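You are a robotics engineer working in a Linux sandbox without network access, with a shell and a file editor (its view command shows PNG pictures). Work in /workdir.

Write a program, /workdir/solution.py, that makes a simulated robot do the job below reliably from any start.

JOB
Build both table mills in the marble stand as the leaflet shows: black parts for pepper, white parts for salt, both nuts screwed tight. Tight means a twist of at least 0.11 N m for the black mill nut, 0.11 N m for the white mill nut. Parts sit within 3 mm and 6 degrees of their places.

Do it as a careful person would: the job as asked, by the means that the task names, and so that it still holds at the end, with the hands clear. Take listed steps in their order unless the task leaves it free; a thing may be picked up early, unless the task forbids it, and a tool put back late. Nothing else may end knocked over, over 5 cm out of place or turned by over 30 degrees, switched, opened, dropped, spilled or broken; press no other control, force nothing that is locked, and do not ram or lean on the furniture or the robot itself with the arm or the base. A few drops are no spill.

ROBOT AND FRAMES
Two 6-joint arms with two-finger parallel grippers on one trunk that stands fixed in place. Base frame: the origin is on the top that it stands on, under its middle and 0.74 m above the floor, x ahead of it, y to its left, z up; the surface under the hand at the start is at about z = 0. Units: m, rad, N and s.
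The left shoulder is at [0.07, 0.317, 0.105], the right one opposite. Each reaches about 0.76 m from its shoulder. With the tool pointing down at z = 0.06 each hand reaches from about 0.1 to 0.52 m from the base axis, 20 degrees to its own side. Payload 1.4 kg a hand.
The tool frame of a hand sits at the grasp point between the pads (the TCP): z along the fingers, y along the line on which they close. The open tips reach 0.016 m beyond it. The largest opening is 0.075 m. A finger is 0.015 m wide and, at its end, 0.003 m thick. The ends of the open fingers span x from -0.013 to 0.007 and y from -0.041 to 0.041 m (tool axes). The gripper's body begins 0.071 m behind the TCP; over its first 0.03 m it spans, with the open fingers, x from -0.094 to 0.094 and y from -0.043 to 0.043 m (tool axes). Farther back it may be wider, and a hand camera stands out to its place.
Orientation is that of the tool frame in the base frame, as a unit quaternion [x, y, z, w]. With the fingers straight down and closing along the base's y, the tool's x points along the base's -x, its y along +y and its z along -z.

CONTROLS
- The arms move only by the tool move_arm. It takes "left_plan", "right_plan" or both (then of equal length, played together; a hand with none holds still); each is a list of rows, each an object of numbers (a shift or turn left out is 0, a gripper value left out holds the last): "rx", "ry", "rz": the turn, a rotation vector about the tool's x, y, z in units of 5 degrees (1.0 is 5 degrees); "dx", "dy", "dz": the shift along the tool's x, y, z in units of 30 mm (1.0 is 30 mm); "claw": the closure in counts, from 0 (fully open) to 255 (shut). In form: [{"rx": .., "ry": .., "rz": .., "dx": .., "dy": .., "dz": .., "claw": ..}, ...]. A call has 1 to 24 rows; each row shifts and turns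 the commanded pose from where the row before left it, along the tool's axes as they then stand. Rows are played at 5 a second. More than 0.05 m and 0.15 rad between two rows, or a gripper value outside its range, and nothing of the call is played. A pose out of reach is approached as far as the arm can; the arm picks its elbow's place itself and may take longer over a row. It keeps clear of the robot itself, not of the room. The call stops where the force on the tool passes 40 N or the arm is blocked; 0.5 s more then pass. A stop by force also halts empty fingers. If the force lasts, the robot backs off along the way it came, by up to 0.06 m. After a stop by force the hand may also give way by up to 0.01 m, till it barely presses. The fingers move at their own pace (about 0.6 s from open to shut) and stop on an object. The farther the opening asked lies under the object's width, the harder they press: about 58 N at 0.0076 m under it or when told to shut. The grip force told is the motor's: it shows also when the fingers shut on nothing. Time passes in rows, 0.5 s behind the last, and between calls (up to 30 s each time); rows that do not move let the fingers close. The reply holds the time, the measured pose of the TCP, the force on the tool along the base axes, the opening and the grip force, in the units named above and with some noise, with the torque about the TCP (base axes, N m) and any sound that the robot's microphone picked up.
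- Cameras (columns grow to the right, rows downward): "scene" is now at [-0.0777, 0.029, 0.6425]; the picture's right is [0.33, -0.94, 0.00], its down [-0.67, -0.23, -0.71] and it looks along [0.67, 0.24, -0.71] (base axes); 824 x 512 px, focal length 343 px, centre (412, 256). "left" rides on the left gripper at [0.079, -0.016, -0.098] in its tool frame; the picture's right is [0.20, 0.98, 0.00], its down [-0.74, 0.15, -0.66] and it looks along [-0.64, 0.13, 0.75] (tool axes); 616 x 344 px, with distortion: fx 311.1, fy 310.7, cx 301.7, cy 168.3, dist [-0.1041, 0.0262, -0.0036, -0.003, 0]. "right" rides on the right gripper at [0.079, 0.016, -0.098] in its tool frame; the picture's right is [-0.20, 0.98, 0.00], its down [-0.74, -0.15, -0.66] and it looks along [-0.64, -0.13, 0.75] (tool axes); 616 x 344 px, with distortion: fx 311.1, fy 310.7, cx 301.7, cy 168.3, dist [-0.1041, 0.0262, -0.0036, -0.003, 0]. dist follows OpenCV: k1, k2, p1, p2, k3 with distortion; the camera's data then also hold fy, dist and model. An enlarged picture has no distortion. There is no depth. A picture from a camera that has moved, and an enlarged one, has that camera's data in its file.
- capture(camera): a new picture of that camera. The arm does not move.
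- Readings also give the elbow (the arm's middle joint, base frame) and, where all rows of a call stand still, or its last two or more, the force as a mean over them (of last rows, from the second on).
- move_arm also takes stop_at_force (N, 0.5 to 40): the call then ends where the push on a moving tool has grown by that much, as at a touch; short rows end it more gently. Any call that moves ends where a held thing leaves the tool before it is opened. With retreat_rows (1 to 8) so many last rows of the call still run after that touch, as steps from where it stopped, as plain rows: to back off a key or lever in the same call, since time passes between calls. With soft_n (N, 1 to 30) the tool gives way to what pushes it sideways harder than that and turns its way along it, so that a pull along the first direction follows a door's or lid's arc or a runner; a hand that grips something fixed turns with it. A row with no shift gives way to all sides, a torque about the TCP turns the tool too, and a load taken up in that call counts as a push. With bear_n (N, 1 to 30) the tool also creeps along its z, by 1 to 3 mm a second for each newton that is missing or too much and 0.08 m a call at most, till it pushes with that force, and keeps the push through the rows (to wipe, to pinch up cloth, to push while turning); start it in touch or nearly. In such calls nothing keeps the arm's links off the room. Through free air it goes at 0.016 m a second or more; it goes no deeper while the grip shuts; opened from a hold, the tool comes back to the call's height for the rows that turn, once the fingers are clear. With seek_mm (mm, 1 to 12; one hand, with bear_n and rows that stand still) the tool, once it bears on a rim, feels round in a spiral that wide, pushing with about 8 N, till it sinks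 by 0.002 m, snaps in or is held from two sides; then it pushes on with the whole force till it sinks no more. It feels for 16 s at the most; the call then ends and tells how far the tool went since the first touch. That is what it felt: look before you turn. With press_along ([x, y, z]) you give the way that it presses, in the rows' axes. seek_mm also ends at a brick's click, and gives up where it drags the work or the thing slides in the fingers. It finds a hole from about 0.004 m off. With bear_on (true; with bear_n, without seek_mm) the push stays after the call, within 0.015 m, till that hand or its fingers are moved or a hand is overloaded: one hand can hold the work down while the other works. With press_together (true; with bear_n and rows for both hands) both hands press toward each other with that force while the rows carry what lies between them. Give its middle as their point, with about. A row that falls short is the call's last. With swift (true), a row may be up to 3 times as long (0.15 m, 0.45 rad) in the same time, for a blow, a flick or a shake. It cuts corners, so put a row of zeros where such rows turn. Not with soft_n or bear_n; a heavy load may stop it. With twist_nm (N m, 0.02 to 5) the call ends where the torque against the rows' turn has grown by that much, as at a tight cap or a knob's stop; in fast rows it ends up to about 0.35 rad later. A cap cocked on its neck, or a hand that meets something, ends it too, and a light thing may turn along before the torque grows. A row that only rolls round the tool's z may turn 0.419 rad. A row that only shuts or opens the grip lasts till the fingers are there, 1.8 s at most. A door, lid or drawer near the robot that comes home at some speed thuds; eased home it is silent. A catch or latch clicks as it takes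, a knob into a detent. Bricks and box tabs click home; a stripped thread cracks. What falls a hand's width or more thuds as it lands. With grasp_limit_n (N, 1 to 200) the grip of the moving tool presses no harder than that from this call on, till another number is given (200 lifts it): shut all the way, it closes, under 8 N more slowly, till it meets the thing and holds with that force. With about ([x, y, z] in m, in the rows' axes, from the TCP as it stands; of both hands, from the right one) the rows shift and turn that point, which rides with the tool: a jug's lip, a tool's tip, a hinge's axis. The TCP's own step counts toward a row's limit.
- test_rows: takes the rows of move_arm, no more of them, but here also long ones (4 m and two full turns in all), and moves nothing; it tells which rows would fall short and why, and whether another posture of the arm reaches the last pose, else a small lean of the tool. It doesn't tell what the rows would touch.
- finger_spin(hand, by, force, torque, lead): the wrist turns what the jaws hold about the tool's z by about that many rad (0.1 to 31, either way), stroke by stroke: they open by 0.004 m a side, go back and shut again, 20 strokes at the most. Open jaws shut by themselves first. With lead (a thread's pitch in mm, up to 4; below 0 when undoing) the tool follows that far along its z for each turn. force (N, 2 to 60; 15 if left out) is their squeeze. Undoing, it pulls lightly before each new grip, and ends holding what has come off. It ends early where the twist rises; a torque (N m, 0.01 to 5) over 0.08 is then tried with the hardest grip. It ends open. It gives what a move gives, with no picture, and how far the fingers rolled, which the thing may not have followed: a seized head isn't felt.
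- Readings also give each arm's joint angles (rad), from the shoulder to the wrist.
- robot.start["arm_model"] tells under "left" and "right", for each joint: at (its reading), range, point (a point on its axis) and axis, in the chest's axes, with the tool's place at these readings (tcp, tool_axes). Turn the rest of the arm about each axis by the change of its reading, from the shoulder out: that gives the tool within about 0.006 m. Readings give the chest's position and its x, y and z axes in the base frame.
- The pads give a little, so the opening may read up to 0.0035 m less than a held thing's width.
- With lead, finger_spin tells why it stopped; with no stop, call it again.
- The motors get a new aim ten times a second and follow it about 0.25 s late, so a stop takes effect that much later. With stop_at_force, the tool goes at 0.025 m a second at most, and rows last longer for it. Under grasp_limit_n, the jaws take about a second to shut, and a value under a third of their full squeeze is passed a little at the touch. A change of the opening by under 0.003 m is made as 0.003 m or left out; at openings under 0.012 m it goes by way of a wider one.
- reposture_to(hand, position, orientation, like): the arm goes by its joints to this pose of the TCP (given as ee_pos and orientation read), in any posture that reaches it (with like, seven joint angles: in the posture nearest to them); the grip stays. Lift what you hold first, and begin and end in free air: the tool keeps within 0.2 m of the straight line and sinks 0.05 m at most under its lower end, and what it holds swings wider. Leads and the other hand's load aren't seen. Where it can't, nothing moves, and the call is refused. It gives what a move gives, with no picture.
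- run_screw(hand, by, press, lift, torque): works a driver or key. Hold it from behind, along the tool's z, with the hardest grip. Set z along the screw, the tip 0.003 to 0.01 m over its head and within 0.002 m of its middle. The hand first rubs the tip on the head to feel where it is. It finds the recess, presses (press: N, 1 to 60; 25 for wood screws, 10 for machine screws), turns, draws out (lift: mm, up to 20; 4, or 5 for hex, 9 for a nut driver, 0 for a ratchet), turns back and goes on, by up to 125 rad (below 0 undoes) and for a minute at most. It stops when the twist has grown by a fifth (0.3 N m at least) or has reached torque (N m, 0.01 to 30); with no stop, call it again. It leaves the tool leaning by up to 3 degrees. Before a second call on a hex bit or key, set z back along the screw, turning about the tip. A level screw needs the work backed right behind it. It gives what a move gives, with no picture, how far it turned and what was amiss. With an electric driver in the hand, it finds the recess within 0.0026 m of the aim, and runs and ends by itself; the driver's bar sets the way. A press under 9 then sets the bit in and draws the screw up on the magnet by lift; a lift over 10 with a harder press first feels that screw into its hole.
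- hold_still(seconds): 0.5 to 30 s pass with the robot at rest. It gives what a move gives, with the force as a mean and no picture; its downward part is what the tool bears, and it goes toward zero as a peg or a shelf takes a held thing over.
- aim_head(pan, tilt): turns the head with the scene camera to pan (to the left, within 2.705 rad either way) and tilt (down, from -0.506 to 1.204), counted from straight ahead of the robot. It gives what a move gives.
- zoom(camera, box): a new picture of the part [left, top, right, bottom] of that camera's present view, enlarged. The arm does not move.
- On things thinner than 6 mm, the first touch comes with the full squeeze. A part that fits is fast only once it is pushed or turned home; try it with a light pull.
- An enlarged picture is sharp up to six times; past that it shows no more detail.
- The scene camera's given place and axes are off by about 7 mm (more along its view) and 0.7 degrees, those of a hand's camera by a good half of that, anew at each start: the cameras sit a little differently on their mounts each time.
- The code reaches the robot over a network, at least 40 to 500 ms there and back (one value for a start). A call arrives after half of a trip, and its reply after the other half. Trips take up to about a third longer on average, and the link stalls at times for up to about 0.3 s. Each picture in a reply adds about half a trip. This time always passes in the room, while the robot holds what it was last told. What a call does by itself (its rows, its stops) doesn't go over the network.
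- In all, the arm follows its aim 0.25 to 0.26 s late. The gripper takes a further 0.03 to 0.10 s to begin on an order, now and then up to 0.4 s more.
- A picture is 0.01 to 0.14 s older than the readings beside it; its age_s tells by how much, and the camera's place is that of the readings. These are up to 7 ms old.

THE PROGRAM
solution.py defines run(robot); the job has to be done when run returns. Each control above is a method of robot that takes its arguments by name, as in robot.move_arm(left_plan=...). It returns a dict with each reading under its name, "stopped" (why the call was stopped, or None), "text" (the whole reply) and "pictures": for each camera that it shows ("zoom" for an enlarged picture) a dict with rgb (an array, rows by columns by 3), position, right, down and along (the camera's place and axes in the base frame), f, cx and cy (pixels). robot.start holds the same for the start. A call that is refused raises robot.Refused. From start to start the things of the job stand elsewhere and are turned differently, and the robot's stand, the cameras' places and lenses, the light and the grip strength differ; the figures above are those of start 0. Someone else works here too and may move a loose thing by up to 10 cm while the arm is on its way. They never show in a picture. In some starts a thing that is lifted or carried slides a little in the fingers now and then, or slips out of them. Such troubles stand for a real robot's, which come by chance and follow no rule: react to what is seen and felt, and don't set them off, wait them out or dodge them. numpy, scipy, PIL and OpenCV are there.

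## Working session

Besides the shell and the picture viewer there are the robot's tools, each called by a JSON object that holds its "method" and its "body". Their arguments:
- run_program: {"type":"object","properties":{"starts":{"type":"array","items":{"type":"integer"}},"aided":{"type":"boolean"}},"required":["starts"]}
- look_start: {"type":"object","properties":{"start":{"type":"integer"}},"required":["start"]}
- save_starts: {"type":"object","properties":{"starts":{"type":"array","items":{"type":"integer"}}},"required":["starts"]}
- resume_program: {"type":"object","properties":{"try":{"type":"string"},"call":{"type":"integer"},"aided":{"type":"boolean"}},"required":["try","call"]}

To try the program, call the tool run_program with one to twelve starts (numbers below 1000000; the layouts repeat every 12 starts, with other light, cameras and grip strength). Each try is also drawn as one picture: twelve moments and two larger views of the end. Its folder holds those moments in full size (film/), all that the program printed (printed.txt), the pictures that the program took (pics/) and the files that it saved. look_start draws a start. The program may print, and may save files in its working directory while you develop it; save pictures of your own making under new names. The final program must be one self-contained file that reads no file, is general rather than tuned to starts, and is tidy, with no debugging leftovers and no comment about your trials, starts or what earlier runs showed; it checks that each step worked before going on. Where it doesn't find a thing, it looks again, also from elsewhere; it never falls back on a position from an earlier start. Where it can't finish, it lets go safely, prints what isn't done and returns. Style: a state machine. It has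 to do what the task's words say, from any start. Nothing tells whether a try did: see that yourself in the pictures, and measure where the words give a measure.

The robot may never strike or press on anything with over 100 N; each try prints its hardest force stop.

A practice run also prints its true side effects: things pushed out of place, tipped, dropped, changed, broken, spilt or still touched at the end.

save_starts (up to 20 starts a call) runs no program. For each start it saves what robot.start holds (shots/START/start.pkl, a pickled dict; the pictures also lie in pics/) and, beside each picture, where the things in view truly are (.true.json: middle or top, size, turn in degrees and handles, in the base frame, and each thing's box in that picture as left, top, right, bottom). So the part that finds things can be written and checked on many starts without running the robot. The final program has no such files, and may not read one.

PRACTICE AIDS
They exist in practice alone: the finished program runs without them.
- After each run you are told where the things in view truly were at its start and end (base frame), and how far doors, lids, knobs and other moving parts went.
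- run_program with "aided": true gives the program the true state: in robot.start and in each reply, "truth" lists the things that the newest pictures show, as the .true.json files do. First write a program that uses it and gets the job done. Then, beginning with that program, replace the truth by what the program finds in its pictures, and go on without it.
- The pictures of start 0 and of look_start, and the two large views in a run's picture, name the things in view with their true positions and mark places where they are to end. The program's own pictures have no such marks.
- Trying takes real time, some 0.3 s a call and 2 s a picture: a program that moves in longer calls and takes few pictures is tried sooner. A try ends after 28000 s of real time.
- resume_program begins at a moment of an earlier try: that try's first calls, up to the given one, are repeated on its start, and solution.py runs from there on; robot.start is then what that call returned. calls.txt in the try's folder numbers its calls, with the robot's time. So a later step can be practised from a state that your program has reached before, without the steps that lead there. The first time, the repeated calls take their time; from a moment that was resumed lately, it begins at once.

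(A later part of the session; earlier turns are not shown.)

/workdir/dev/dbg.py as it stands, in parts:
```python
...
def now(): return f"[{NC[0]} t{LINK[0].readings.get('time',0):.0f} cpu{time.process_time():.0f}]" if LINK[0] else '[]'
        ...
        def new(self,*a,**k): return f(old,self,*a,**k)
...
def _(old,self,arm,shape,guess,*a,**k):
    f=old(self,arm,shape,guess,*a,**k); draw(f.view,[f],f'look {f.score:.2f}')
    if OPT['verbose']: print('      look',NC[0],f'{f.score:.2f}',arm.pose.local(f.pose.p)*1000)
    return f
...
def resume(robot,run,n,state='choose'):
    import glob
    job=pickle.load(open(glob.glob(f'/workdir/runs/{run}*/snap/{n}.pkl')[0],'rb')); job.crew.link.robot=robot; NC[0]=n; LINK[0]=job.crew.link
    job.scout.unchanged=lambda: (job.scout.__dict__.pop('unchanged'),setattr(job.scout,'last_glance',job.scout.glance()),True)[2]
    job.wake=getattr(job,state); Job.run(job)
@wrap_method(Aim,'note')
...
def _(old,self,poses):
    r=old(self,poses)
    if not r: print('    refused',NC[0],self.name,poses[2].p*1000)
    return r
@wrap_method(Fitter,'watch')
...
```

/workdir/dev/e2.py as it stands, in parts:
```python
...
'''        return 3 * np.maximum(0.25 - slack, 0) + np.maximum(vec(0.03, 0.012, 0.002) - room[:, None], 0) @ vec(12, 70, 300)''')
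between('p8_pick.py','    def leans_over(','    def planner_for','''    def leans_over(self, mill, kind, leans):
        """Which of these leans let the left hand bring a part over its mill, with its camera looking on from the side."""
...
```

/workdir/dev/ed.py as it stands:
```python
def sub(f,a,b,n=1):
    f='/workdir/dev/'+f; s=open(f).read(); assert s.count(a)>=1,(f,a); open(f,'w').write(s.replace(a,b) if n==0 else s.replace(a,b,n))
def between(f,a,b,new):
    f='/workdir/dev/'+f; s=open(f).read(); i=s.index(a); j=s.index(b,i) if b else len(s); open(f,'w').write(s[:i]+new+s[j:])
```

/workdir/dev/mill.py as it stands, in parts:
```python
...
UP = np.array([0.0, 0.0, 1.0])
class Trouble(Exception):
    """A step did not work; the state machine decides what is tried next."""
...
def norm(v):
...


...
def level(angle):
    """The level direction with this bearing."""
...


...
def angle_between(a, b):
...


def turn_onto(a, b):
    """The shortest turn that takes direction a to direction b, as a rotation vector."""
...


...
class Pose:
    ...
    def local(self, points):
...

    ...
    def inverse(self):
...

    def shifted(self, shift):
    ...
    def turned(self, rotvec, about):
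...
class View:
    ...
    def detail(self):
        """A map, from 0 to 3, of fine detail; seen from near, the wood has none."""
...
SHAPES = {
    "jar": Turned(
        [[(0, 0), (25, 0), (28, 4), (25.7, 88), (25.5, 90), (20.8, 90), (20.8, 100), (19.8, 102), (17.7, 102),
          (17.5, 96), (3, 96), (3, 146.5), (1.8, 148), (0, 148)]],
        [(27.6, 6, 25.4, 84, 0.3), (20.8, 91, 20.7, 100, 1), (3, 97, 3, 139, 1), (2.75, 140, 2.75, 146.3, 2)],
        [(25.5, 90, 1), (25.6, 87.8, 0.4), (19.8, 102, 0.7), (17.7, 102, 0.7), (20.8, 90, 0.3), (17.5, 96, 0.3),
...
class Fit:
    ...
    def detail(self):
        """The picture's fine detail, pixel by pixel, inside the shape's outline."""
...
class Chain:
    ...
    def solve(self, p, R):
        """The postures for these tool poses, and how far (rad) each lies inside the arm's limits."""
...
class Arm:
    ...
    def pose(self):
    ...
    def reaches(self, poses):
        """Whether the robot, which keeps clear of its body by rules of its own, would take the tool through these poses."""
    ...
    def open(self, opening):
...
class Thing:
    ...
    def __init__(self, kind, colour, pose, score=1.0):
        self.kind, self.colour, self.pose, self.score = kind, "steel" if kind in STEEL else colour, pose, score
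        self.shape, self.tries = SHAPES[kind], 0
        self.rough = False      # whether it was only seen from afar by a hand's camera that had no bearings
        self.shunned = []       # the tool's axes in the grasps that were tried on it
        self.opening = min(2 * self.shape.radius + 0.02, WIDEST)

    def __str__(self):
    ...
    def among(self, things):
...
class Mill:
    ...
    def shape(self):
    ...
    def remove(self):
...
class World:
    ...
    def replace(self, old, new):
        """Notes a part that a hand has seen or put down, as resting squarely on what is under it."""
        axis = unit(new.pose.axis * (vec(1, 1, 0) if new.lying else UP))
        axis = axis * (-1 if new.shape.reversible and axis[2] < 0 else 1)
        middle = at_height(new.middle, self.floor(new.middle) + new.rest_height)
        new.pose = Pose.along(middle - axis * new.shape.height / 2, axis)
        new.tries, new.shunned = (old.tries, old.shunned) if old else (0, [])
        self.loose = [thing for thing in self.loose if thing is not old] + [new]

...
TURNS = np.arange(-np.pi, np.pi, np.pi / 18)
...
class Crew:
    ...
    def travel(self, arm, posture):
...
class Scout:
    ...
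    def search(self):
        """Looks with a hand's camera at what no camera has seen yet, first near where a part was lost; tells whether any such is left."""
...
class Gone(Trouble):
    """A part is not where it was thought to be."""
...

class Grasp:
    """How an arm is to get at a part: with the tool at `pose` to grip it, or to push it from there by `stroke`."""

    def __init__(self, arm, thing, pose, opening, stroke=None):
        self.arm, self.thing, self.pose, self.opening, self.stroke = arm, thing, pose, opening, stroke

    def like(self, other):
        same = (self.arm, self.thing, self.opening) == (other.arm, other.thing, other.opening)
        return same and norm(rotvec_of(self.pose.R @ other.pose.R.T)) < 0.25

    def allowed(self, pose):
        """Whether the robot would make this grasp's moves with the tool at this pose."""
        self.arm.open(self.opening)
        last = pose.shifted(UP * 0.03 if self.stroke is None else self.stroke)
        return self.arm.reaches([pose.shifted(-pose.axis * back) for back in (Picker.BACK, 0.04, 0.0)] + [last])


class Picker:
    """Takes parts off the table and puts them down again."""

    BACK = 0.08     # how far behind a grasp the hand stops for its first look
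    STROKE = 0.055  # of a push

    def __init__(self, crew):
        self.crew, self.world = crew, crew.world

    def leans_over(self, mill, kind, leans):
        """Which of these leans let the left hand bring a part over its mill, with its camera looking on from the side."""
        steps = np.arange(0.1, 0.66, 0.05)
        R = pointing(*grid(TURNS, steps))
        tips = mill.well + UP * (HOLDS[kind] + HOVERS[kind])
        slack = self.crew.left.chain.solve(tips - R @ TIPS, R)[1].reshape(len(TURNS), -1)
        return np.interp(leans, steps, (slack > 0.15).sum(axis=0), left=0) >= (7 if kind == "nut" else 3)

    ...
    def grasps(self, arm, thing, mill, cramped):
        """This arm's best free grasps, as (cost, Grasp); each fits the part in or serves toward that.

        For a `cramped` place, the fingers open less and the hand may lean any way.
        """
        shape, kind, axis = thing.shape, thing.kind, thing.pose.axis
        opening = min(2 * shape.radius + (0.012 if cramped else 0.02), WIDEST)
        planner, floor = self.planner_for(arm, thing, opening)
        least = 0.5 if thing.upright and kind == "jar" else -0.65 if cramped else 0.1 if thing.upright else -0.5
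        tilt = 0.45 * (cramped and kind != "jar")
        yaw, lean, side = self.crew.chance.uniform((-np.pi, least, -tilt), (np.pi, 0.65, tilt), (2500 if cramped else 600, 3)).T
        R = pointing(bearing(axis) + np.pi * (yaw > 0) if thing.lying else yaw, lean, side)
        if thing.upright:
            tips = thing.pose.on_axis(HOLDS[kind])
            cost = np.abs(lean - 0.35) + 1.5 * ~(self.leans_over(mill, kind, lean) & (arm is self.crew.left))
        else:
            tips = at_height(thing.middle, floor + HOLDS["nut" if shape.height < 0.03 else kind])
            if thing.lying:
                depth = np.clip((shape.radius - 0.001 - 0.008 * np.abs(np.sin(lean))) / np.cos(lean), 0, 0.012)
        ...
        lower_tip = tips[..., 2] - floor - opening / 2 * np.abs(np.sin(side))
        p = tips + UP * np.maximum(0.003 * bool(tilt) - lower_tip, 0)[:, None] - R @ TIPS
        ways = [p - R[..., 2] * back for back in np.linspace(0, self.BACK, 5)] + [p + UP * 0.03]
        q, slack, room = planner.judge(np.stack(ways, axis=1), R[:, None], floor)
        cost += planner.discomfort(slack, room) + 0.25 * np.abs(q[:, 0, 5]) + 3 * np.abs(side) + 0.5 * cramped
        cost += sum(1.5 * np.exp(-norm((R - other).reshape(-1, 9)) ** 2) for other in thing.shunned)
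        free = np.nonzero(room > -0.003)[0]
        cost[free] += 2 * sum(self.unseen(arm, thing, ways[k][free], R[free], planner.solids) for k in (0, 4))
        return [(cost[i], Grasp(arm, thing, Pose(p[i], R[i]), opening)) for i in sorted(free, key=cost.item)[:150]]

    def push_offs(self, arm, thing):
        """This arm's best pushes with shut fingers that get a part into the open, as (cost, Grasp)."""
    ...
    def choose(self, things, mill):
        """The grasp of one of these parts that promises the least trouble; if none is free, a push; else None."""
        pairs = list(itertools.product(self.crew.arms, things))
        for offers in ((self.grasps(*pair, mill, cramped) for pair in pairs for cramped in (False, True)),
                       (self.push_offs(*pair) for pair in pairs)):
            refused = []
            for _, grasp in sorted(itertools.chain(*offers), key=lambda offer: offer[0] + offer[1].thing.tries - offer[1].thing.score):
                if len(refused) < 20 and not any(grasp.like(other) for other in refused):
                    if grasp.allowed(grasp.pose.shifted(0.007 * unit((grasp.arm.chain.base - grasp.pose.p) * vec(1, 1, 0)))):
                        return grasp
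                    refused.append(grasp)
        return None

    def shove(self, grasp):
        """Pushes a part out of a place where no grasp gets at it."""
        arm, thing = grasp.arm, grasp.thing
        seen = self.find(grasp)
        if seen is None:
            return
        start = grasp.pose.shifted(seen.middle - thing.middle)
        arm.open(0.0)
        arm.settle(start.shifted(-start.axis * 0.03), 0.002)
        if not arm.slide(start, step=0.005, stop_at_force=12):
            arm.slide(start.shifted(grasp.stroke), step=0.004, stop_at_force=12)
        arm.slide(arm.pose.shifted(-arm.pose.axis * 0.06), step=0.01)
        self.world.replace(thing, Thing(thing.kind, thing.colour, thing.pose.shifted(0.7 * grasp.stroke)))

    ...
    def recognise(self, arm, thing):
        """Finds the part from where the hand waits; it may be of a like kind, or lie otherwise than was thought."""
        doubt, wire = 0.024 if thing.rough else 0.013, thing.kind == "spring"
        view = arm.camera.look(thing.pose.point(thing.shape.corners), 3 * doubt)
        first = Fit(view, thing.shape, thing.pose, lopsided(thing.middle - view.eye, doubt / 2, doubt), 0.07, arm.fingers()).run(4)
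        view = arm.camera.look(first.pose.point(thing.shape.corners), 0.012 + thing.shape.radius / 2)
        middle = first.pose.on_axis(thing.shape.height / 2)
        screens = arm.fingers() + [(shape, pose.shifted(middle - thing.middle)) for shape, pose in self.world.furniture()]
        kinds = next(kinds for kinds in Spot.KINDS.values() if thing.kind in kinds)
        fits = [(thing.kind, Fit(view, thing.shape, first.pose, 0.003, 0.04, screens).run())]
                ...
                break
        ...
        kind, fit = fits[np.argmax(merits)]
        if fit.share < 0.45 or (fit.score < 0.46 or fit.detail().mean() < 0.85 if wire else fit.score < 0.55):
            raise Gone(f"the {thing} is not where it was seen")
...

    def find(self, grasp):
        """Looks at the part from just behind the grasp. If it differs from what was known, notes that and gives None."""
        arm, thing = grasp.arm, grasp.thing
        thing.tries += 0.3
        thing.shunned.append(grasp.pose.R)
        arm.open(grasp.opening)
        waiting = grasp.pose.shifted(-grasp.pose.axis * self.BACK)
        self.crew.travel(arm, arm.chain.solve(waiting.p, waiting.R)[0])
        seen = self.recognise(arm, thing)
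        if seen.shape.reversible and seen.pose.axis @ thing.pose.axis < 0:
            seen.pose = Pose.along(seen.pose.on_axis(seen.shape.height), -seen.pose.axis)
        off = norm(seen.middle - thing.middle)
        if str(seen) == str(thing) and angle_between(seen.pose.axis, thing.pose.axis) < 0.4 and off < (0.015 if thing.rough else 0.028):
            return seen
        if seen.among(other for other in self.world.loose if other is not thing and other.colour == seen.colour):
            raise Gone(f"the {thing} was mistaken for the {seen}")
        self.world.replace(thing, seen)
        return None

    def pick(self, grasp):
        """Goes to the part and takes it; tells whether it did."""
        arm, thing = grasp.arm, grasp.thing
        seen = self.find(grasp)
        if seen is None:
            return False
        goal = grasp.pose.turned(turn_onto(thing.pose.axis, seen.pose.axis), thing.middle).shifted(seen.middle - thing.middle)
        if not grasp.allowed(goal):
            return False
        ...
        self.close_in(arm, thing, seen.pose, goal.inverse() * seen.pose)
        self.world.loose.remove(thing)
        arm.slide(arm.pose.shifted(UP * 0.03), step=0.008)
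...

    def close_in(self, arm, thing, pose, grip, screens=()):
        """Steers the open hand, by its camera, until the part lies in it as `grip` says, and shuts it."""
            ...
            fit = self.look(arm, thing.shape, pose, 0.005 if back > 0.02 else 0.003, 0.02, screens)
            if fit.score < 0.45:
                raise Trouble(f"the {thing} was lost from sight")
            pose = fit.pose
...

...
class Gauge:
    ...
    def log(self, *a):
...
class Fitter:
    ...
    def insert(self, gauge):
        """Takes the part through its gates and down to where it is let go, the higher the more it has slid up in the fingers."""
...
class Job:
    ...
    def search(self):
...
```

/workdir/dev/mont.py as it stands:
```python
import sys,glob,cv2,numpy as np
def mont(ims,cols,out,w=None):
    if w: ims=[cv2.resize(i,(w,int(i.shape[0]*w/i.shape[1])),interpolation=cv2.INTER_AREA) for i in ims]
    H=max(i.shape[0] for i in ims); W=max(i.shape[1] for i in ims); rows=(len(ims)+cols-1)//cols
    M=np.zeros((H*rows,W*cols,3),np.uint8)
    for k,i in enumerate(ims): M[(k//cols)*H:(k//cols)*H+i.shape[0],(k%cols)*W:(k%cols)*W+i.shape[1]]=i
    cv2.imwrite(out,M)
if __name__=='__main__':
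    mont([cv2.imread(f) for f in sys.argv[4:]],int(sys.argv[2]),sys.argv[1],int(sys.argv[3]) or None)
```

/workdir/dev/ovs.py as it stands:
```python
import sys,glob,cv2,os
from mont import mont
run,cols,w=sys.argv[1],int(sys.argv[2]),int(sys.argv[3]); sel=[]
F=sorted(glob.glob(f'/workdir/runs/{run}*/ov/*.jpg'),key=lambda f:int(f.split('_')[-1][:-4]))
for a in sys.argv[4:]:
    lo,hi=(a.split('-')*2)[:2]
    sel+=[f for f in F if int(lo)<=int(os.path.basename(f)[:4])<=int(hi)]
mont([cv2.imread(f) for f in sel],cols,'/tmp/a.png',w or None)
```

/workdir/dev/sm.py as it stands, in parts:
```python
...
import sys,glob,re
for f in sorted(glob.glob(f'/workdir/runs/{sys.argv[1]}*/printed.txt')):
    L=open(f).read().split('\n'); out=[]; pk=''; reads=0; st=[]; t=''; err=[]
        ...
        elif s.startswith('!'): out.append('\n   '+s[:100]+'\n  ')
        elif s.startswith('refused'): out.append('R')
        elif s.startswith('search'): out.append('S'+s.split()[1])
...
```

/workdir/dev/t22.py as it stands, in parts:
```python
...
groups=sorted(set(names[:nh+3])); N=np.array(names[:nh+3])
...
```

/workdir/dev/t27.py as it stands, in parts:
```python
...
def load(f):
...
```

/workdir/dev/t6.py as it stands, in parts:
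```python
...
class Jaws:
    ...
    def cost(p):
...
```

```bash
cd /workdir/dev; python - <<'EOF'
import pickle,re,numpy as np
D=pickle.load(open('/workdir/runs/024_start2/self.pkl','rb'))
T=[d[3] for d in D if d[2]]
for t in T[:3]+[t for t in T if 'another' in t][:1]: print(t)
S=np.array([[float(v) for v in re.search(r'short by ([\d.]+) m and ([\d.]+) rad',t).groups()] for t in T])
print(np.percentile(S,[0,10,30,50,70,90,100],axis=0).T)
for name,op in(('left',.038),('left',0.),('right',.038)):
    A=np.array([(*d[6:9],d[2],*d[5][:2]) for d in D if d[4]==name and d[1]==op]); print(name,op,len(A),(A[:,3]==0).sum())
EOF
python t22.py 2>&1 | tail -32
```

```text
left hand would fall short: row 6 (row 6: the arm would meet the robot's body; short by 0.014 m and 0.052 rad; no clear posture reaches the last pose from here; it does with the tool turned by [-0.244, 0.017, 0.105] rad about the base axes)
left hand would fall short: row 6 (row 6: the arm would meet the robot's body; short by 0.011 m and 0.052 rad; no clear posture reaches the last pose from here; it does with the tool turned by [-0.14, 0.192, -0.105] rad about the base axes)
left hand would fall short: row 6 (row 6: the arm would meet the robot's body; short by 0.013 m and 0.052 rad; no clear posture reaches the last pose from here; it does with the tool turned by [-0.087, 0.244, 0.035] rad about the base axes)
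left hand would fall short: row 6 (row 6: the arm would meet the robot's body; short by 0.005 m and 0.017 rad; another posture of the arm reaches the last pose)
[[0.003 0.006 0.011 0.016 0.022 0.032 0.058]
 [0.017 0.017 0.035 0.07  0.105 0.175 0.401]]
left 0.038 700 374
left 0.0 300 196
right 0.038 9 8
0.028 40 0
0.032 18 0
0.036 81 0
55 (900, 55, 3)
('sh', 'fin') 0.0428 166
('up', 'cam') 0.0331 79
('col', 'palm') 0.0822 27
('plate', 'tip') 0.0051 17
('sh', 'cam') 0.042 13
('col', 'cam') 0.0626 5
('col', 'fin') 0.0603 4
('sh', 'palm') 0.0546 3
('plate', 'fin') 0.0131 3
('col', 'knuckle') 0.1626 2
('sh', 'motor') 0.0797 2
('plate', 'j6b') 0.0987 2
74
[ 38.735  96.12   29.973  57.611  56.026  30.623  15.206  -2.82   12.664   5.2   -12.226  -0.018   0.008] 0.2571322773564946
-0.02 33 33 [19  2  7  5]
-0.017 46 46 [24  1 10 11]
-0.014 46 46 [33  1  7  5]
-0.011 57 56 [32  5 12  8]
-0.008 52 48 [33  1  6 12]
-0.005 52 38 [30  2  7 13]
-0.002 55 26 [28  1 10 16]
0.001 54 11 [31  1 10 12]
0.004 50 10 [23  0  6 21]
0.007 55 6 [30  0  6 19]
0.01 55 2 [23  0 12 20]
0.013 30 3 [17  1  3  9]
0.016 39 2 [19  0  6 14]
0.019 43 0 [25  0  4 14]
```

```bash
cd /workdir/dev; awk '/is tight/{f=1} f' ../runs/025_start9/printed.txt | grep -v refused | cut -c1-150 | head -30; ls ../runs/025_start9/snap | sort -n | tail -20 | tr '\n' ' '
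```

```text
the nut of the pepper mill is tight
[847 t973 cpu155] PICK left white nut [116.  209.8   8.5]  lean -0.11 side 0.06 open 0.038
    recog 850 nut+1.0:0.90/0.91 nut+1.0:0.90/0.91 nut-1.0:0.58/0.57 cone+1.0:0.48/0.45 pale 2.35 det 0.6 off [ -8.5 -12.    4.5]
[855 t985 cpu156] PICK right white nut [116.  209.8   8.5]  lean 0.65 side 0.0 open 0.046
    recog 858 nut+1.0:0.79/0.80 nut+1.0:0.79/0.80 nut-1.0:0.55/0.55 nut-0.1:0.53/0.51 pale 2.29 det 0.49 off [-7.4  8.  17.4]
[865 t998 cpu157] PICK right white nut [116.  209.8   8.5]  lean 0.55 side -0.2 open 0.038
    recog 869 nut+1.0:0.84/0.85 nut+1.0:0.78/0.79 nut-1.0:0.54/0.53 cone+1.0:0.47/0.46 pale 2.12 det 0.5 off [-8.7 13.1 14.8]
[875 t1013 cpu158] PICK right white nut [116.  209.8   8.5]  lean 0.2 side 0.44 open 0.038
    recog 878 nut+1.0:0.87/0.88 nut+1.0:0.86/0.88 nut-1.0:0.66/0.66 cone+1.0:0.42/0.40 pale 2.7 det 0.58 off [-9.4  9.4 14.5]
[882 t1025 cpu159] PICK left white nut [116.  209.8   8.5]  lean -0.28 side -0.0 open 0.038
    recog 885 nut+1.0:0.92/0.93 nut+1.0:0.91/0.92 nut-1.0:0.70/0.69 cone+1.0:0.53/0.50 pale 2.35 det 0.63 off [ -6.5 -11.2   2.8]
[896 t1036 cpu160] PICK right white nut [116.  209.8   8.5]  lean 0.47 side -0.36 open 0.038
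    recog 900 nut+1.0:0.84/0.85 nut+1.0:0.84/0.85 nut-1.0:0.65/0.66 cone+1.0:0.48/0.47 pale 1.93 det 0.52 off [-6.4 11.4 18. ]
[916 t1053 cpu161] PICK right white nut [116.  209.8   8.5]  lean 0.63 side 0.0 open 0.046
    recog 919 nut+1.0:0.78/0.79 nut+1.0:0.78/0.79 nut-1.0:0.54/0.54 nut+0.1:0.53/0.52 pale 2.33 det 0.52 off [-7.2  7.8 17.3]
[932 t1068 cpu162] PICK right white nut [116.  209.8   8.5]  lean 0.13 side 0.25 open 0.038
    recog 936 nut+1.0:0.77/0.78 nut+1.0:0.77/0.78 nut-1.0:0.55/0.54 nut+0.1:0.54/0.53 pale 2.34 det 0.47 off [-14.7  11.2  13. ]
[960 t1081 cpu163] PICK right white nut [116.  209.8   8.5]  lean 0.14 side 0.44 open 0.038
    recog 964 nut+1.0:0.87/0.89 nut+1.0:0.87/0.89 nut-1.0:0.62/0.62 cone+1.0:0.47/0.46 pale 2.52 det 0.48 off [-13.8  10.6  15.7]
[988 t1097 cpu165] PICK left white nut [116.  209.8   8.5]  lean -0.28 side 0.05 open 0.038
    recog 991 nut+1.0:0.92/0.92 nut+1.0:0.92/0.92 nut-1.0:0.60/0.57 cone+1.0:0.51/0.49 pale 2.41 det 0.65 off [ -8.7 -11.3   2.2]
[1009 t1112 cpu165] PICK right white nut [116.  209.8   8.5]  lean 0.64 side 0.0 open 0.046
    recog 1012 nut+1.0:0.80/0.81 nut+1.0:0.80/0.81 nut-1.0:0.57/0.57 ring+1.0:0.38/0.39 pale 2.4 det 0.54 off [-8.3  8.  17.5]
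[1033 t1126 cpu166] PICK right white nut [116.  209.8   8.5]  lean 0.33 side -0.44 open 0.038
    recog 1036 nut+1.0:0.82/0.83 nut+1.0:0.82/0.83 nut-1.0:0.66/0.67 cone+1.0:0.50/0.48 pale 2.4 det 0.53 off [-9.9 10.3 19.6]
[1061 t1143 cpu168] PICK right white nut [116.  209.8   8.5]  lean 0.12 side 0.42 open 0.03
    shove white nut [27.5 47.6  0. ]
    recog 1064 nut+1.0:0.87/0.89 nut+1.0:0.87/0.88 nut-1.0:0.64/0.65 cone+1.0:0.47/0.46 pale 2.57 det 0.54 off [-11.6   9.1  16.2]
[1069 t1159 cpu169] SURVEY
    stand [331.7 274.1] -87.0 lack [] clutter 8 nuw0.92
539.pkl 609.pkl 680.pkl 843.pkl 851.pkl 859.pkl 870.pkl 879.pkl 886.pkl 901.pkl 920.pkl 937.pkl 965.pkl 992.pkl 1013.pkl 1037.pkl 1083.pkl 1093.pkl 1102.pkl 1111.pkl 
```

```bash
cd /workdir/dev; grep -n -B4 'lost from sight' ../runs/025_start10/printed.txt | cut -c1-170; python - <<'EOF'
import cv2,glob
from mont import mont
F=sorted(glob.glob('../runs/025_start10/ov/02[23]*.jpg'))[:2]+sorted(glob.glob('../runs/021_start7/ov/021[2-4]*.jpg'))
print(F)
mont([cv2.imread(f) for f in F],2,'/tmp/a.png',None)
EOF
```

```text
78-the jar of the salt mill is in place
79-[226 t166 cpu34] PICK left steel spring [277.8 486.2   8. ]  lean 0.34 side 0.0 open 0.033
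80-    recog 229 spring+1.0:0.68/0.67 spring+1.0:0.63/0.60 spring+0.0:0.64/0.62 spring+0.1:0.42/0.37 pale 0.96 det 1.42 off [-6.6  1.1 -0.9]
81-      look 232 0.21 [-11.5  -9.   53.8]
82:pick: the steel spring was lost from sight
['../runs/025_start10/ov/0220_81.jpg', '../runs/025_start10/ov/0221_82.jpg', '../runs/021_start7/ov/0212_58.jpg', '../runs/021_start7/ov/0214_59.jpg']
```

View /tmp/a.png

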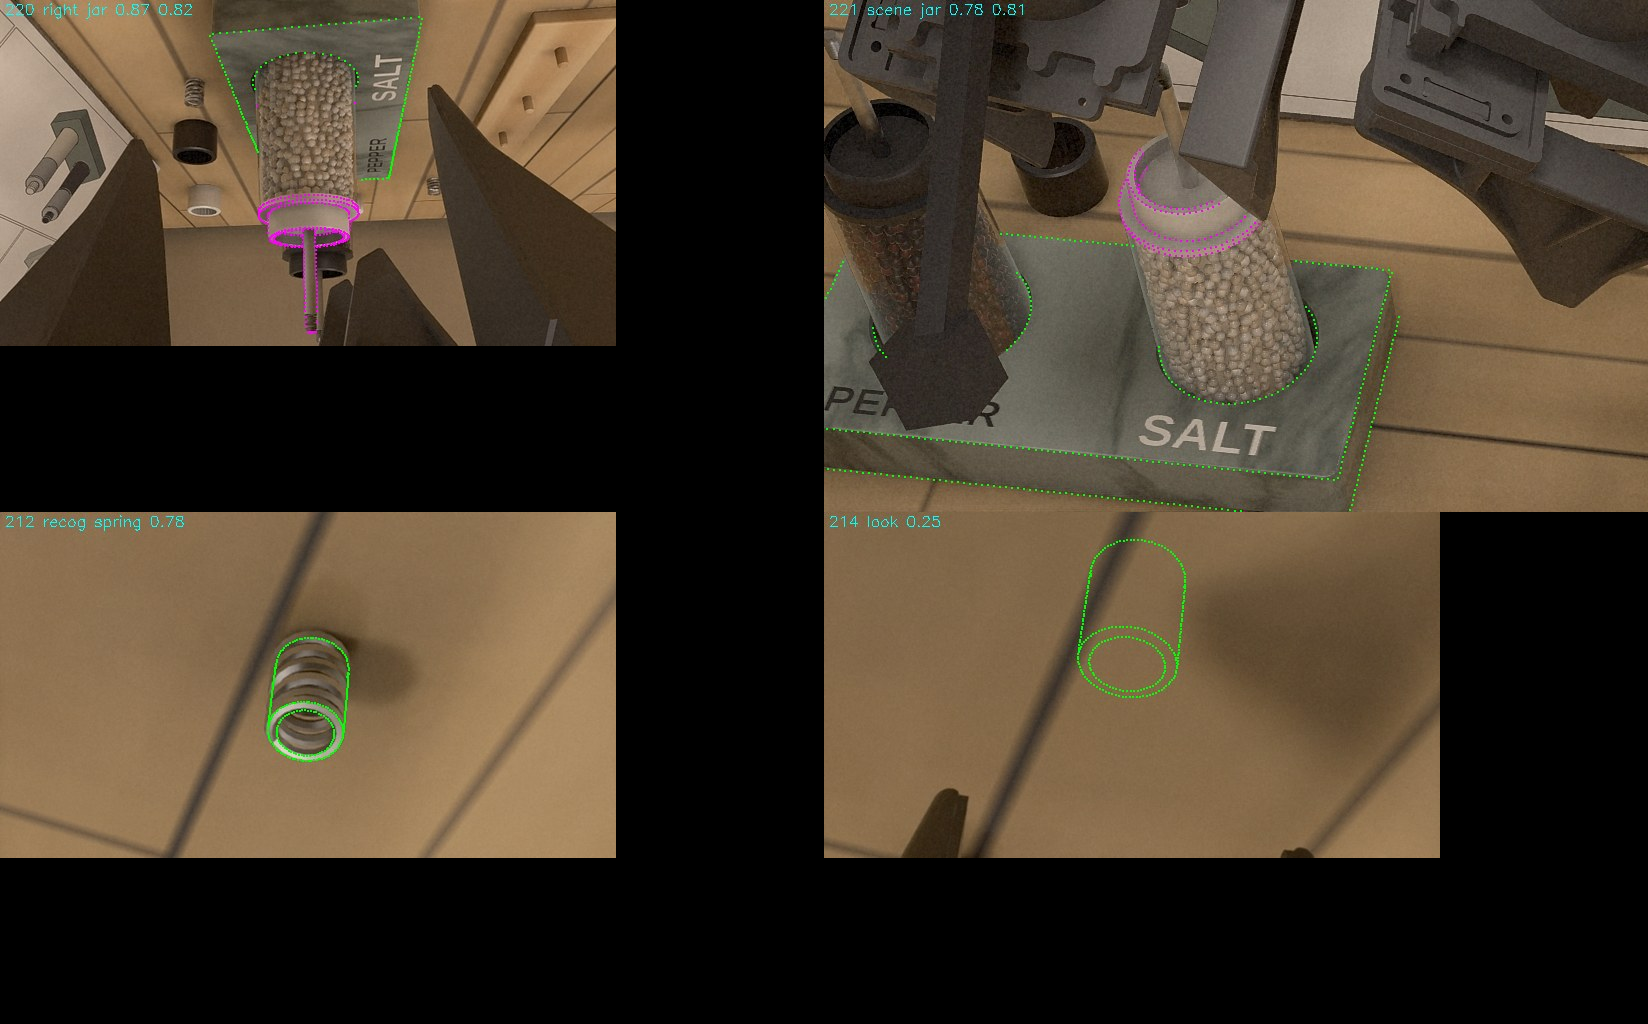

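```bash
cd /workdir/dev; python ovs.py 025_start10 2 0 229-232; sed -n 83,92p ../runs/025_start10/printed.txt | cut -c1-170
```

```text
[232 t173 cpu35] RECOVER
[233 t176 cpu35] SURVEY
    stand [381.8 302.9] -89.0 lack [] clutter 12 crs0.78 crs0.81 nuw0.89 cow0.82 nub0.77 cob0.84 riw0.93 rib0.85 sps0.77 sps0.74
[258 t180 cpu41] PICK left steel spring [240.8 562.6   8. ]  lean 0.57 side 0.0 open 0.033
    recog 261 spring+1.0:0.66/0.64 spring+1.0:0.66/0.64 spring-0.0:0.59/0.57 spring-0.0:0.44/0.39 pale 1.06 det 1.61 off [-6.8  2.5 -0.1]
      look 264 0.54 [ 3.2 -1.8 59.7]
      look 266 0.51 [ 5.4 -0.8 35.3]
      look 268 0.49 [ 2.  -0.3 26.2]
      look 270 0.50 [ 4.  -0.9 24.9]
      grip 273 [ 4.   0.  24.9] -> [ 3.7  1.4 25.6] [-0.6 -0.  -0.8] w 0.011 0.66
```

View /tmp/a.png

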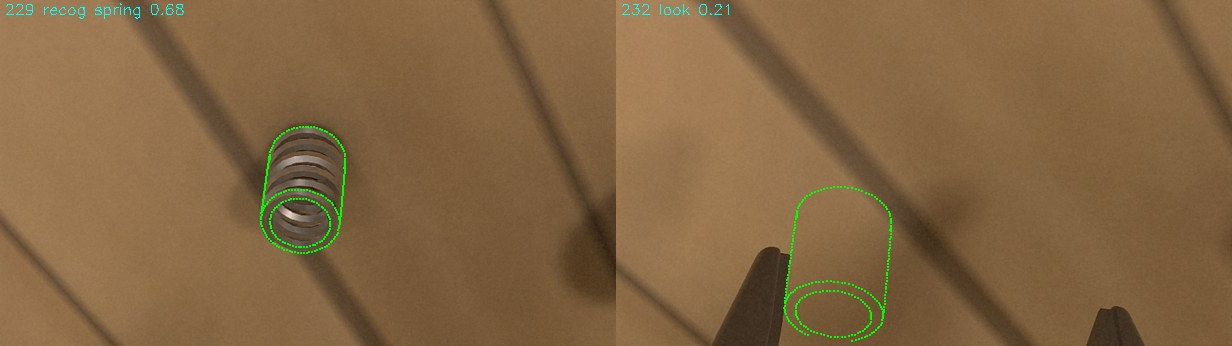

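```bash
cd /workdir/dev; cat > e5.py <<'EOF'
from ed import *
between('p8_pick.py','    def like(self, other):','class Picker:','''    def goal(self):
        """The tool's pose in the arm's readings, going by where this arm last saw the part."""
        return self.thing.sightings.get(self.arm, self.thing.pose) * self.thing.pose.inverse() * self.pose

    def allowed(self, margin=0.0):
        """Whether the robot would make this grasp's moves, even if the part lay off by the margin."""
        self.arm.open(self.opening)
        goal = self.goal()
        shifts = [-goal.axis * back for back in (Picker.BACK, 0.04, 0.0)] + [level(angle) * margin for angle in TURNS[::6]]
        shifts += [UP * 0.03] if self.stroke is None else [self.stroke / 2, self.stroke]
        return self.arm.reaches([goal.shifted(shift) for shift in shifts])


def varied(cost, free, R):
    """The numbers of the cheapest of the free entries, leaving out any whose axes are much like those of a cheaper one."""
    chosen = []
    while len(free) and len(chosen) < 30:
        chosen.append(free[np.argmin(cost[free])])
        free = free[norm((R[free] - R[chosen[-1]]).reshape(-1, 9)) > 0.3]
    return chosen


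''')
sub('p8_pick.py','''for i in sorted(free, key=cost.item)[:150]]''','''for i in varied(cost, free, R)]''',0)
sub('p8_pick.py','''-0.65 if cramped else 0.1 if thing.upright else -0.5
        tilt = 0.45 * (cramped and kind != "jar")
        yaw, lean, side = self.crew.chance.uniform((-np.pi, least, -tilt), (np.pi, 0.65, tilt), (2500 if cramped else 600, 3)).T''',
'''-0.8 if cramped else 0.1 if thing.upright else -0.5
        most, tilt = (0.8, 0.5 * (kind != "jar")) if cramped else (0.65, 0.0)
        yaw, lean, side = self.crew.chance.uniform((-np.pi, least, -tilt), (np.pi, most, tilt), (3000 if cramped else 600, 3)).T''')
sub('p8_pick.py',"steps, (slack > 0.15).sum(axis=0), left=0)","steps, (slack > 0.15).sum(axis=0), left=0, right=0)")
sub('p8_pick.py',"steps = np.arange(0.1, 0.66, 0.05)","steps = np.arange(0.1, 0.71, 0.05)")
between('p8_pick.py','''        pairs = list(itertools.product''','    def shove(','''        pairs = list(itertools.product(self.crew.arms, things))
        for offers in ((self.grasps(*pair, mill, cramped) for pair in pairs for cramped in (False, True)),
                       (self.push_offs(*pair) for pair in pairs)):
            offers = sorted(itertools.chain(*offers), key=lambda offer: offer[0] + offer[1].thing.tries - offer[1].thing.score)
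            for margin, (_, grasp) in itertools.product((0.007, 0.002), offers[:50]):
                if grasp.allowed(margin):
                    return grasp
        return None

''')
between('p8_pick.py','''        seen = self.find(grasp)
        if seen is None:
            return
''','        arm.open(0.0)','''        if not self.find(grasp):
            return
        start = grasp.goal()
''')
between('p8_pick.py','''    def find(self, grasp):''','''        self.world.loose.remove(thing)''','''    def find(self, grasp):
        """Looks at the part from just behind the grasp; tells whether that is still good. If not, notes what was seen."""
        arm, thing = grasp.arm, grasp.thing
        thing.tries += 0.3
        thing.shunned.append(grasp.pose.R)
        arm.open(grasp.opening)
        goal = grasp.goal()
        self.crew.travel(arm, arm.chain.solve(goal.p - goal.axis * self.BACK, goal.R)[0])
        seen = self.recognise(arm, thing)
        axis = seen.pose.axis * (-1 if seen.shape.reversible and seen.pose.axis @ thing.pose.axis < 0 else 1)
        off = seen.middle - thing.middle
        if str(seen) == str(thing) and angle_between(axis, thing.pose.axis) < 0.4 and norm(off) < (0.015 if thing.rough else 0.028):
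            thing.sightings[arm] = thing.pose.turned(turn_onto(thing.pose.axis, axis), thing.middle).shifted(off)
            return grasp.allowed()
        if seen.among(other for other in self.world.loose if other is not thing and other.colour == seen.colour):
            raise Gone(f"the {thing} was mistaken for the {seen}")
        self.world.replace(thing, seen)
        return False

    def pick(self, grasp):
        """Goes to the part and takes it; tells whether it did."""
        arm, thing = grasp.arm, grasp.thing
        if not self.find(grasp):
            return False
        thing.opening = grasp.opening
        self.close_in(arm, thing, thing.sightings.pop(arm), grasp.pose.inverse() * thing.pose)
''')
sub('p8_pick.py','''        if fit.share < 0.45 or (fit.score < 0.46 or fit.detail().mean() < 0.85 if wire else fit.score < 0.55):''','''        if fit.share < 0.45 or not borne_out(fit, 0.55):''')
sub('p8_pick.py','''            if fit.score < 0.45:
                raise Trouble(f"the {thing} was lost''','''            if not borne_out(fit, 0.45):
                raise Trouble(f"the {thing} was lost''')
sub('p8_pick.py','''class Grasp:''','''def borne_out(fit, least):
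    """Whether a close look shows the part. A spring's outline is faint, but its coils are full of detail."""
    if fit.shape is SHAPES["spring"]:
        return fit.score > least - 0.1 and fit.detail().mean() > (0.4 if fit.score > 0.65 else 0.8)
    return fit.score > least


class Grasp:''')
sub('p4_world.py','''        self.shunned = []       # the tool's axes in the grasps that were tried on it
''','''        self.shunned = []       # the tool's axes in the grasps that were tried on it
        self.sightings = {}     # by arm: its pose in that arm's readings
''')
sub('p4_world.py','''        new.tries, new.shunned = (old.tries, old.shunned) if old else (0, [])
''','''        new.tries, new.shunned, new.sightings = (old.tries, old.shunned, {}) if old else (0, [], {})
''')
sub('dbg.py',"f'{f.score:.2f}',arm.pose.local(f.pose.p)*1000)","f'{f.score:.2f} d{f.detail().mean():.1f}',arm.pose.local(f.pose.p)*1000)")
sub('dbg.py',"    if not r: print('    refused',NC[0],self.name,poses[2].p*1000)\n","    if not r: REF.append(self.name[0])\n    elif REF: print('    refused',NC[0],''.join(REF)); REF.clear()\n")
sub('dbg.py',"T={};","REF=[]; T={};")
sub('sm.py',"out.append('R')","out.append('R%d'%len(s.split()[2]))")
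sub('dbg.py',"""    job=pickle.load(open(glob.glob(f'/workdir/runs/{run}*/snap/{n}.pkl')[0],'rb')); job.crew.link.robot=robot; NC[0]=n; LINK[0]=job.crew.link
""","""    job=pickle.load(open(glob.glob(f'/workdir/runs/{run}*/snap/{n}.pkl')[0],'rb')); job.crew.link.robot=robot; NC[0]=n; LINK[0]=job.crew.link
    for t in job.world.loose: t.__dict__.setdefault('sightings',{})
""")
EOF
python e5.py; sh build.sh; cat > ../solution.py <<'EOF'
import sys; sys.path.insert(0,'/workdir/dev')
import mill, dbg
dbg.OPT.update(pkl=True,snap=True,cap=1700)
def run(robot):
    try: dbg.resume(robot,'025_start9',843)
    except RuntimeError as e: print(repr(e))
    finally: print(dbg.now(),'END')
EOF
```

```text
(no output)
```

{"method": "resume_program", "body": {"try": "025_start9", "call": 843, "aided": true}}

```text
start 9: the program ran to its end; ended at 1362 s after 368 calls; force stops 0; side effects: none; picture: runs/026_start9/film.png
truly, at the start (base frame, m): marble mill stand middle [0.33, 0.273, 0.013], turned -87.0 degrees; peppercorn jar middle [0.365, 0.026, 0.074], turned -91.0 degrees; mill spring middle [0.532, 0.458, 0.008], turned 140.0 degrees; steel mill crown middle [0.494, -0.123, 0.025], turned -122.0 degrees; rock salt jar middle [0.219, 0.049, 0.074], turned -175.0 degrees; mill spring middle [0.391, 0.133, 0.008], turned 48.0 degrees; white grinding cone middle [0.223, 0.119, 0.01], turned 154.0 degrees; steel mill crown middle [0.11, -0.091, 0.025], turned 122.0 degrees; black mill nut middle [0.287, 0.121, 0.009], turned 44.0 degrees; white mill nut middle [0.116, 0.209, 0.009], turned -85.0 degrees; funnel bridge middle [0.35, -0.265, 0.018], turned 0.0 degrees; red crossbar middle [0.35, -0.35, 0.021], turned 0.0 degrees; bar rest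 middle [0.35, -0.305, 0.007], turned 0.0 degrees; black thumb nut middle [0.415, -0.48, 0.009], turned -180.0 degrees; leaflet middle [0.577, 0.147, 0.133], turned -89.0 degrees; mill parts board middle [0.195, 0.285, 0.01], turned -90.0 degrees
truly, at the end (base frame, m): marble mill stand middle [0.331, 0.273, 0.013], turned -87.0 degrees; peppercorn jar middle [0.338, 0.329, 0.086], turned -120.0 degrees; steel mill crown middle [0.343, 0.219, 0.127], turned -169.0 degrees; rock salt jar middle [0.342, 0.219, 0.086], turned 180.0 degrees; mill spring middle [0.342, 0.218, 0.116], turned -67.0 degrees; steel mill crown middle [0.338, 0.329, 0.127], turned 175.0 degrees; black mill nut middle [0.338, 0.329, 0.16], turned 53.0 degrees; white mill nut middle [0.342, 0.219, 0.16], turned -22.0 degrees
oke 1151 141.44 0 False 1.59 [ 0.8 -1.3  0.4] [0.01, 0.01, -0.03] [('b', 173.0, -120.0), ('w', 80.0, -174.0)]
      1152 G [ -0.2   0.3 141.2] 0.1 true [  0.    0.  141.5   0.    0. ]  l[ -1.   -0.  141.8]0.73/0.72
    stroke 1154 141.23 0 False 1.59 [ 1.4 -0.3  0.8] [-0.02, 0.0, -0.06] [('b', 173.0, -120.0), ('w', 354.0, -175.0)]
      1155 G [ -0.2   0.2 141. ] 0.1 true [  0.    0.  141.5   0.    0. ]  l[ -0.8  -0.  141.5]0.74/0.69
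    stroke 1158 141.02 13 0 1.59 [0.5 0.1 1.8] [0.01, -0.09, 0.06] [('b', 173.0, -120.0), ('w', 267.0, -176.0)]
      1161 G [ -0.2   0.2 140.8] 0.4 true [  0.    0.  141.5   0.    0. ]  l[ -0.5   0.1 141. ]0.74/0.67
    stroke 1165 140.79 13 0 1.59 [-0.9  0.7  0.3] [-0.1, -0.09, 0.02] [('b', 173.0, -120.0), ('w', 179.0, -177.0)]
      1168 G [ -0.1   0.1 140.7] 0.5 true [  0.    0.  140.5   0.    0. ]  l[ -0.1   0.1 140.7]0.74/0.69
      1170 G [ -0.1   0.1 140.8] 0.6 true [  0.    0.  140.5   0.    0. ]  l[ -0.1   0.1 140.8]0.73/0.68
    stroke 1174 140.79 14 0 1.59 [-1.7  1.6  1.4] [-0.01, -0.08, -0.01] [('b', 173.0, -120.0), ('w', 91.0, -178.0)]
      1177 G [ -0.1   0.1 140.4] 0.4 true [  0.    0.  140.5   0.    0. ]  l[ -0.1   0.2 140.3]0.74/0.68
    stroke 1181 140.39 14 0 1.59 [-0.9  0.8  1.6] [-0.12, -0.09, 0.04] [('b', 173.0, -120.0), ('w', 3.0, -179.0)]
      1184 G [ -0.1   0.2 140.2] 0.8 true [  0.    0.  140.5   0.    0. ]  l[  0.    0.4 139.9]0.74/0.66
    stroke 1188 140.18 15 0 1.59 [-1.   0.3  0. ] [-0.06, -0.13, 0.1] [('b', 173.0, -120.0), ('w', 272.0, -179.0)]
      1191 G [ -0.2   0.2 139.9] 0.5 true [  0.    0.  140.5   0.    0. ]  l[ -0.3   0.3 139.9]0.73/0.65
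      stop 1194 row 12 : the torque grew by the am [-0.6 -0.4  2.4]
    stroke 1194 139.95 15 0 0.43 [-0.6 -0.4  2.4] [0.06, -0.09, -0.11] [('b', 173.0, -120.0), ('w', 183.0, -179.0)]
      1197 G [ -0.1   0.1 140. ] 0.6 true [  0.    0.  139.5   0.    0. ]  l[ -0.2   0.3 139.9]0.73/0.61
      stop 1199 row 8 : the torque grew by the amo [-1.1  0.6  2.6]
    stroke 1199 140.02 15 1 0.05 [-1.1  0.6  2.6] [0.1, 0.0, -0.05] [('b', 173.0, -120.0), ('w', 163.0, 179.0)]
      1202 G [ -0.1   0.2 140. ] 0.7 true [  0.    0.  139.5   0.    0. ]  l[ -0.1   0.4 139.8]0.76/0.64
      stop 1205 row 8 : the torque grew by the amo [-1.6 -0.3  1.9]
    stroke 1205 139.99 16 2 0.04 [-1.6 -0.3  1.9] [0.07, 0.02, -0.1] [('b', 173.0, -120.0), ('w', 160.0, 179.0)]
the nut of the salt mill is tight
[1209 t1361 cpu28] INSPECT
both mills are built
[1211 t1361 cpu28] END
```

```bash
cd /workdir/dev; python sm.py 026; python - <<'EOF'
from ed import *
sub('dbg.py','REF=[]; T={};','''import builtins
LOGF=open('log.txt','w')
def print(*a,**k): builtins.print(*a,**k,file=LOGF,flush=True)
mill.print=print
REF=[]; T={};''')
sub('sm.py',"*/printed.txt')):","*/log.txt') or glob.glob(f'/workdir/runs/{sys.argv[1]}*/printed.txt')):")
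EOF
cat lg.sh g.sh; sed -i 's/printed.txt/log.txt/' lg.sh g.sh
cat > stub.py <<'EOF'
import sys; sys.path.insert(0,'/workdir/dev')
import mill, dbg, traceback
dbg.OPT.update(pkl=True,snap=True,cap=2200)
def run(robot):
    try: mill.run(robot)
    except Exception as e: dbg.print(traceback.format_exc()); print(repr(e))
    finally: dbg.print(dbg.now(),'END')
EOF
cp stub.py ../solution.py; df -h /workdir | tail -1; du -sh ../runs
```

```text
026_start9 R2 R30 R60 R44 nus:xo/8e0.4 tight(19+1.5,1.5,1.5,1.5,1.5,.43,.05,.04 h139.99) 
   @1209  both mills are built
   [1211 t1361 cpu28] END
#!/bin/sh
# lg.sh RUN : state-level log
grep -v -E '^ +([0-9]+ G|look|grip|stroke|stop|recog|peck)' /workdir/runs/$1*/printed.txt | cut -c1-${2:-150}
#!/bin/sh
# g.sh RUN from to [cols]: compact log between call numbers
awk -v a=$2 -v b=$3 '{n=$1; if($1=="stop"||$1=="look"||$1=="grip"||$1=="stroke"||$1=="recog"||$1=="!"||$1=="search"||$1=="peck")n=$2; gsub(/\[/,"",n); if(n+0>0)c=n+0; if(c>=a&&c<=b)print}' /workdir/runs/$1*/printed.txt | sed 's/  */ /g; s/\[ /[/g; s/ \]/]/g; s/the force on the tool chan/F/' | cut -c1-${4:-150}
/dev/vda        252G   20G   62G  25% /
19G	../runs
```

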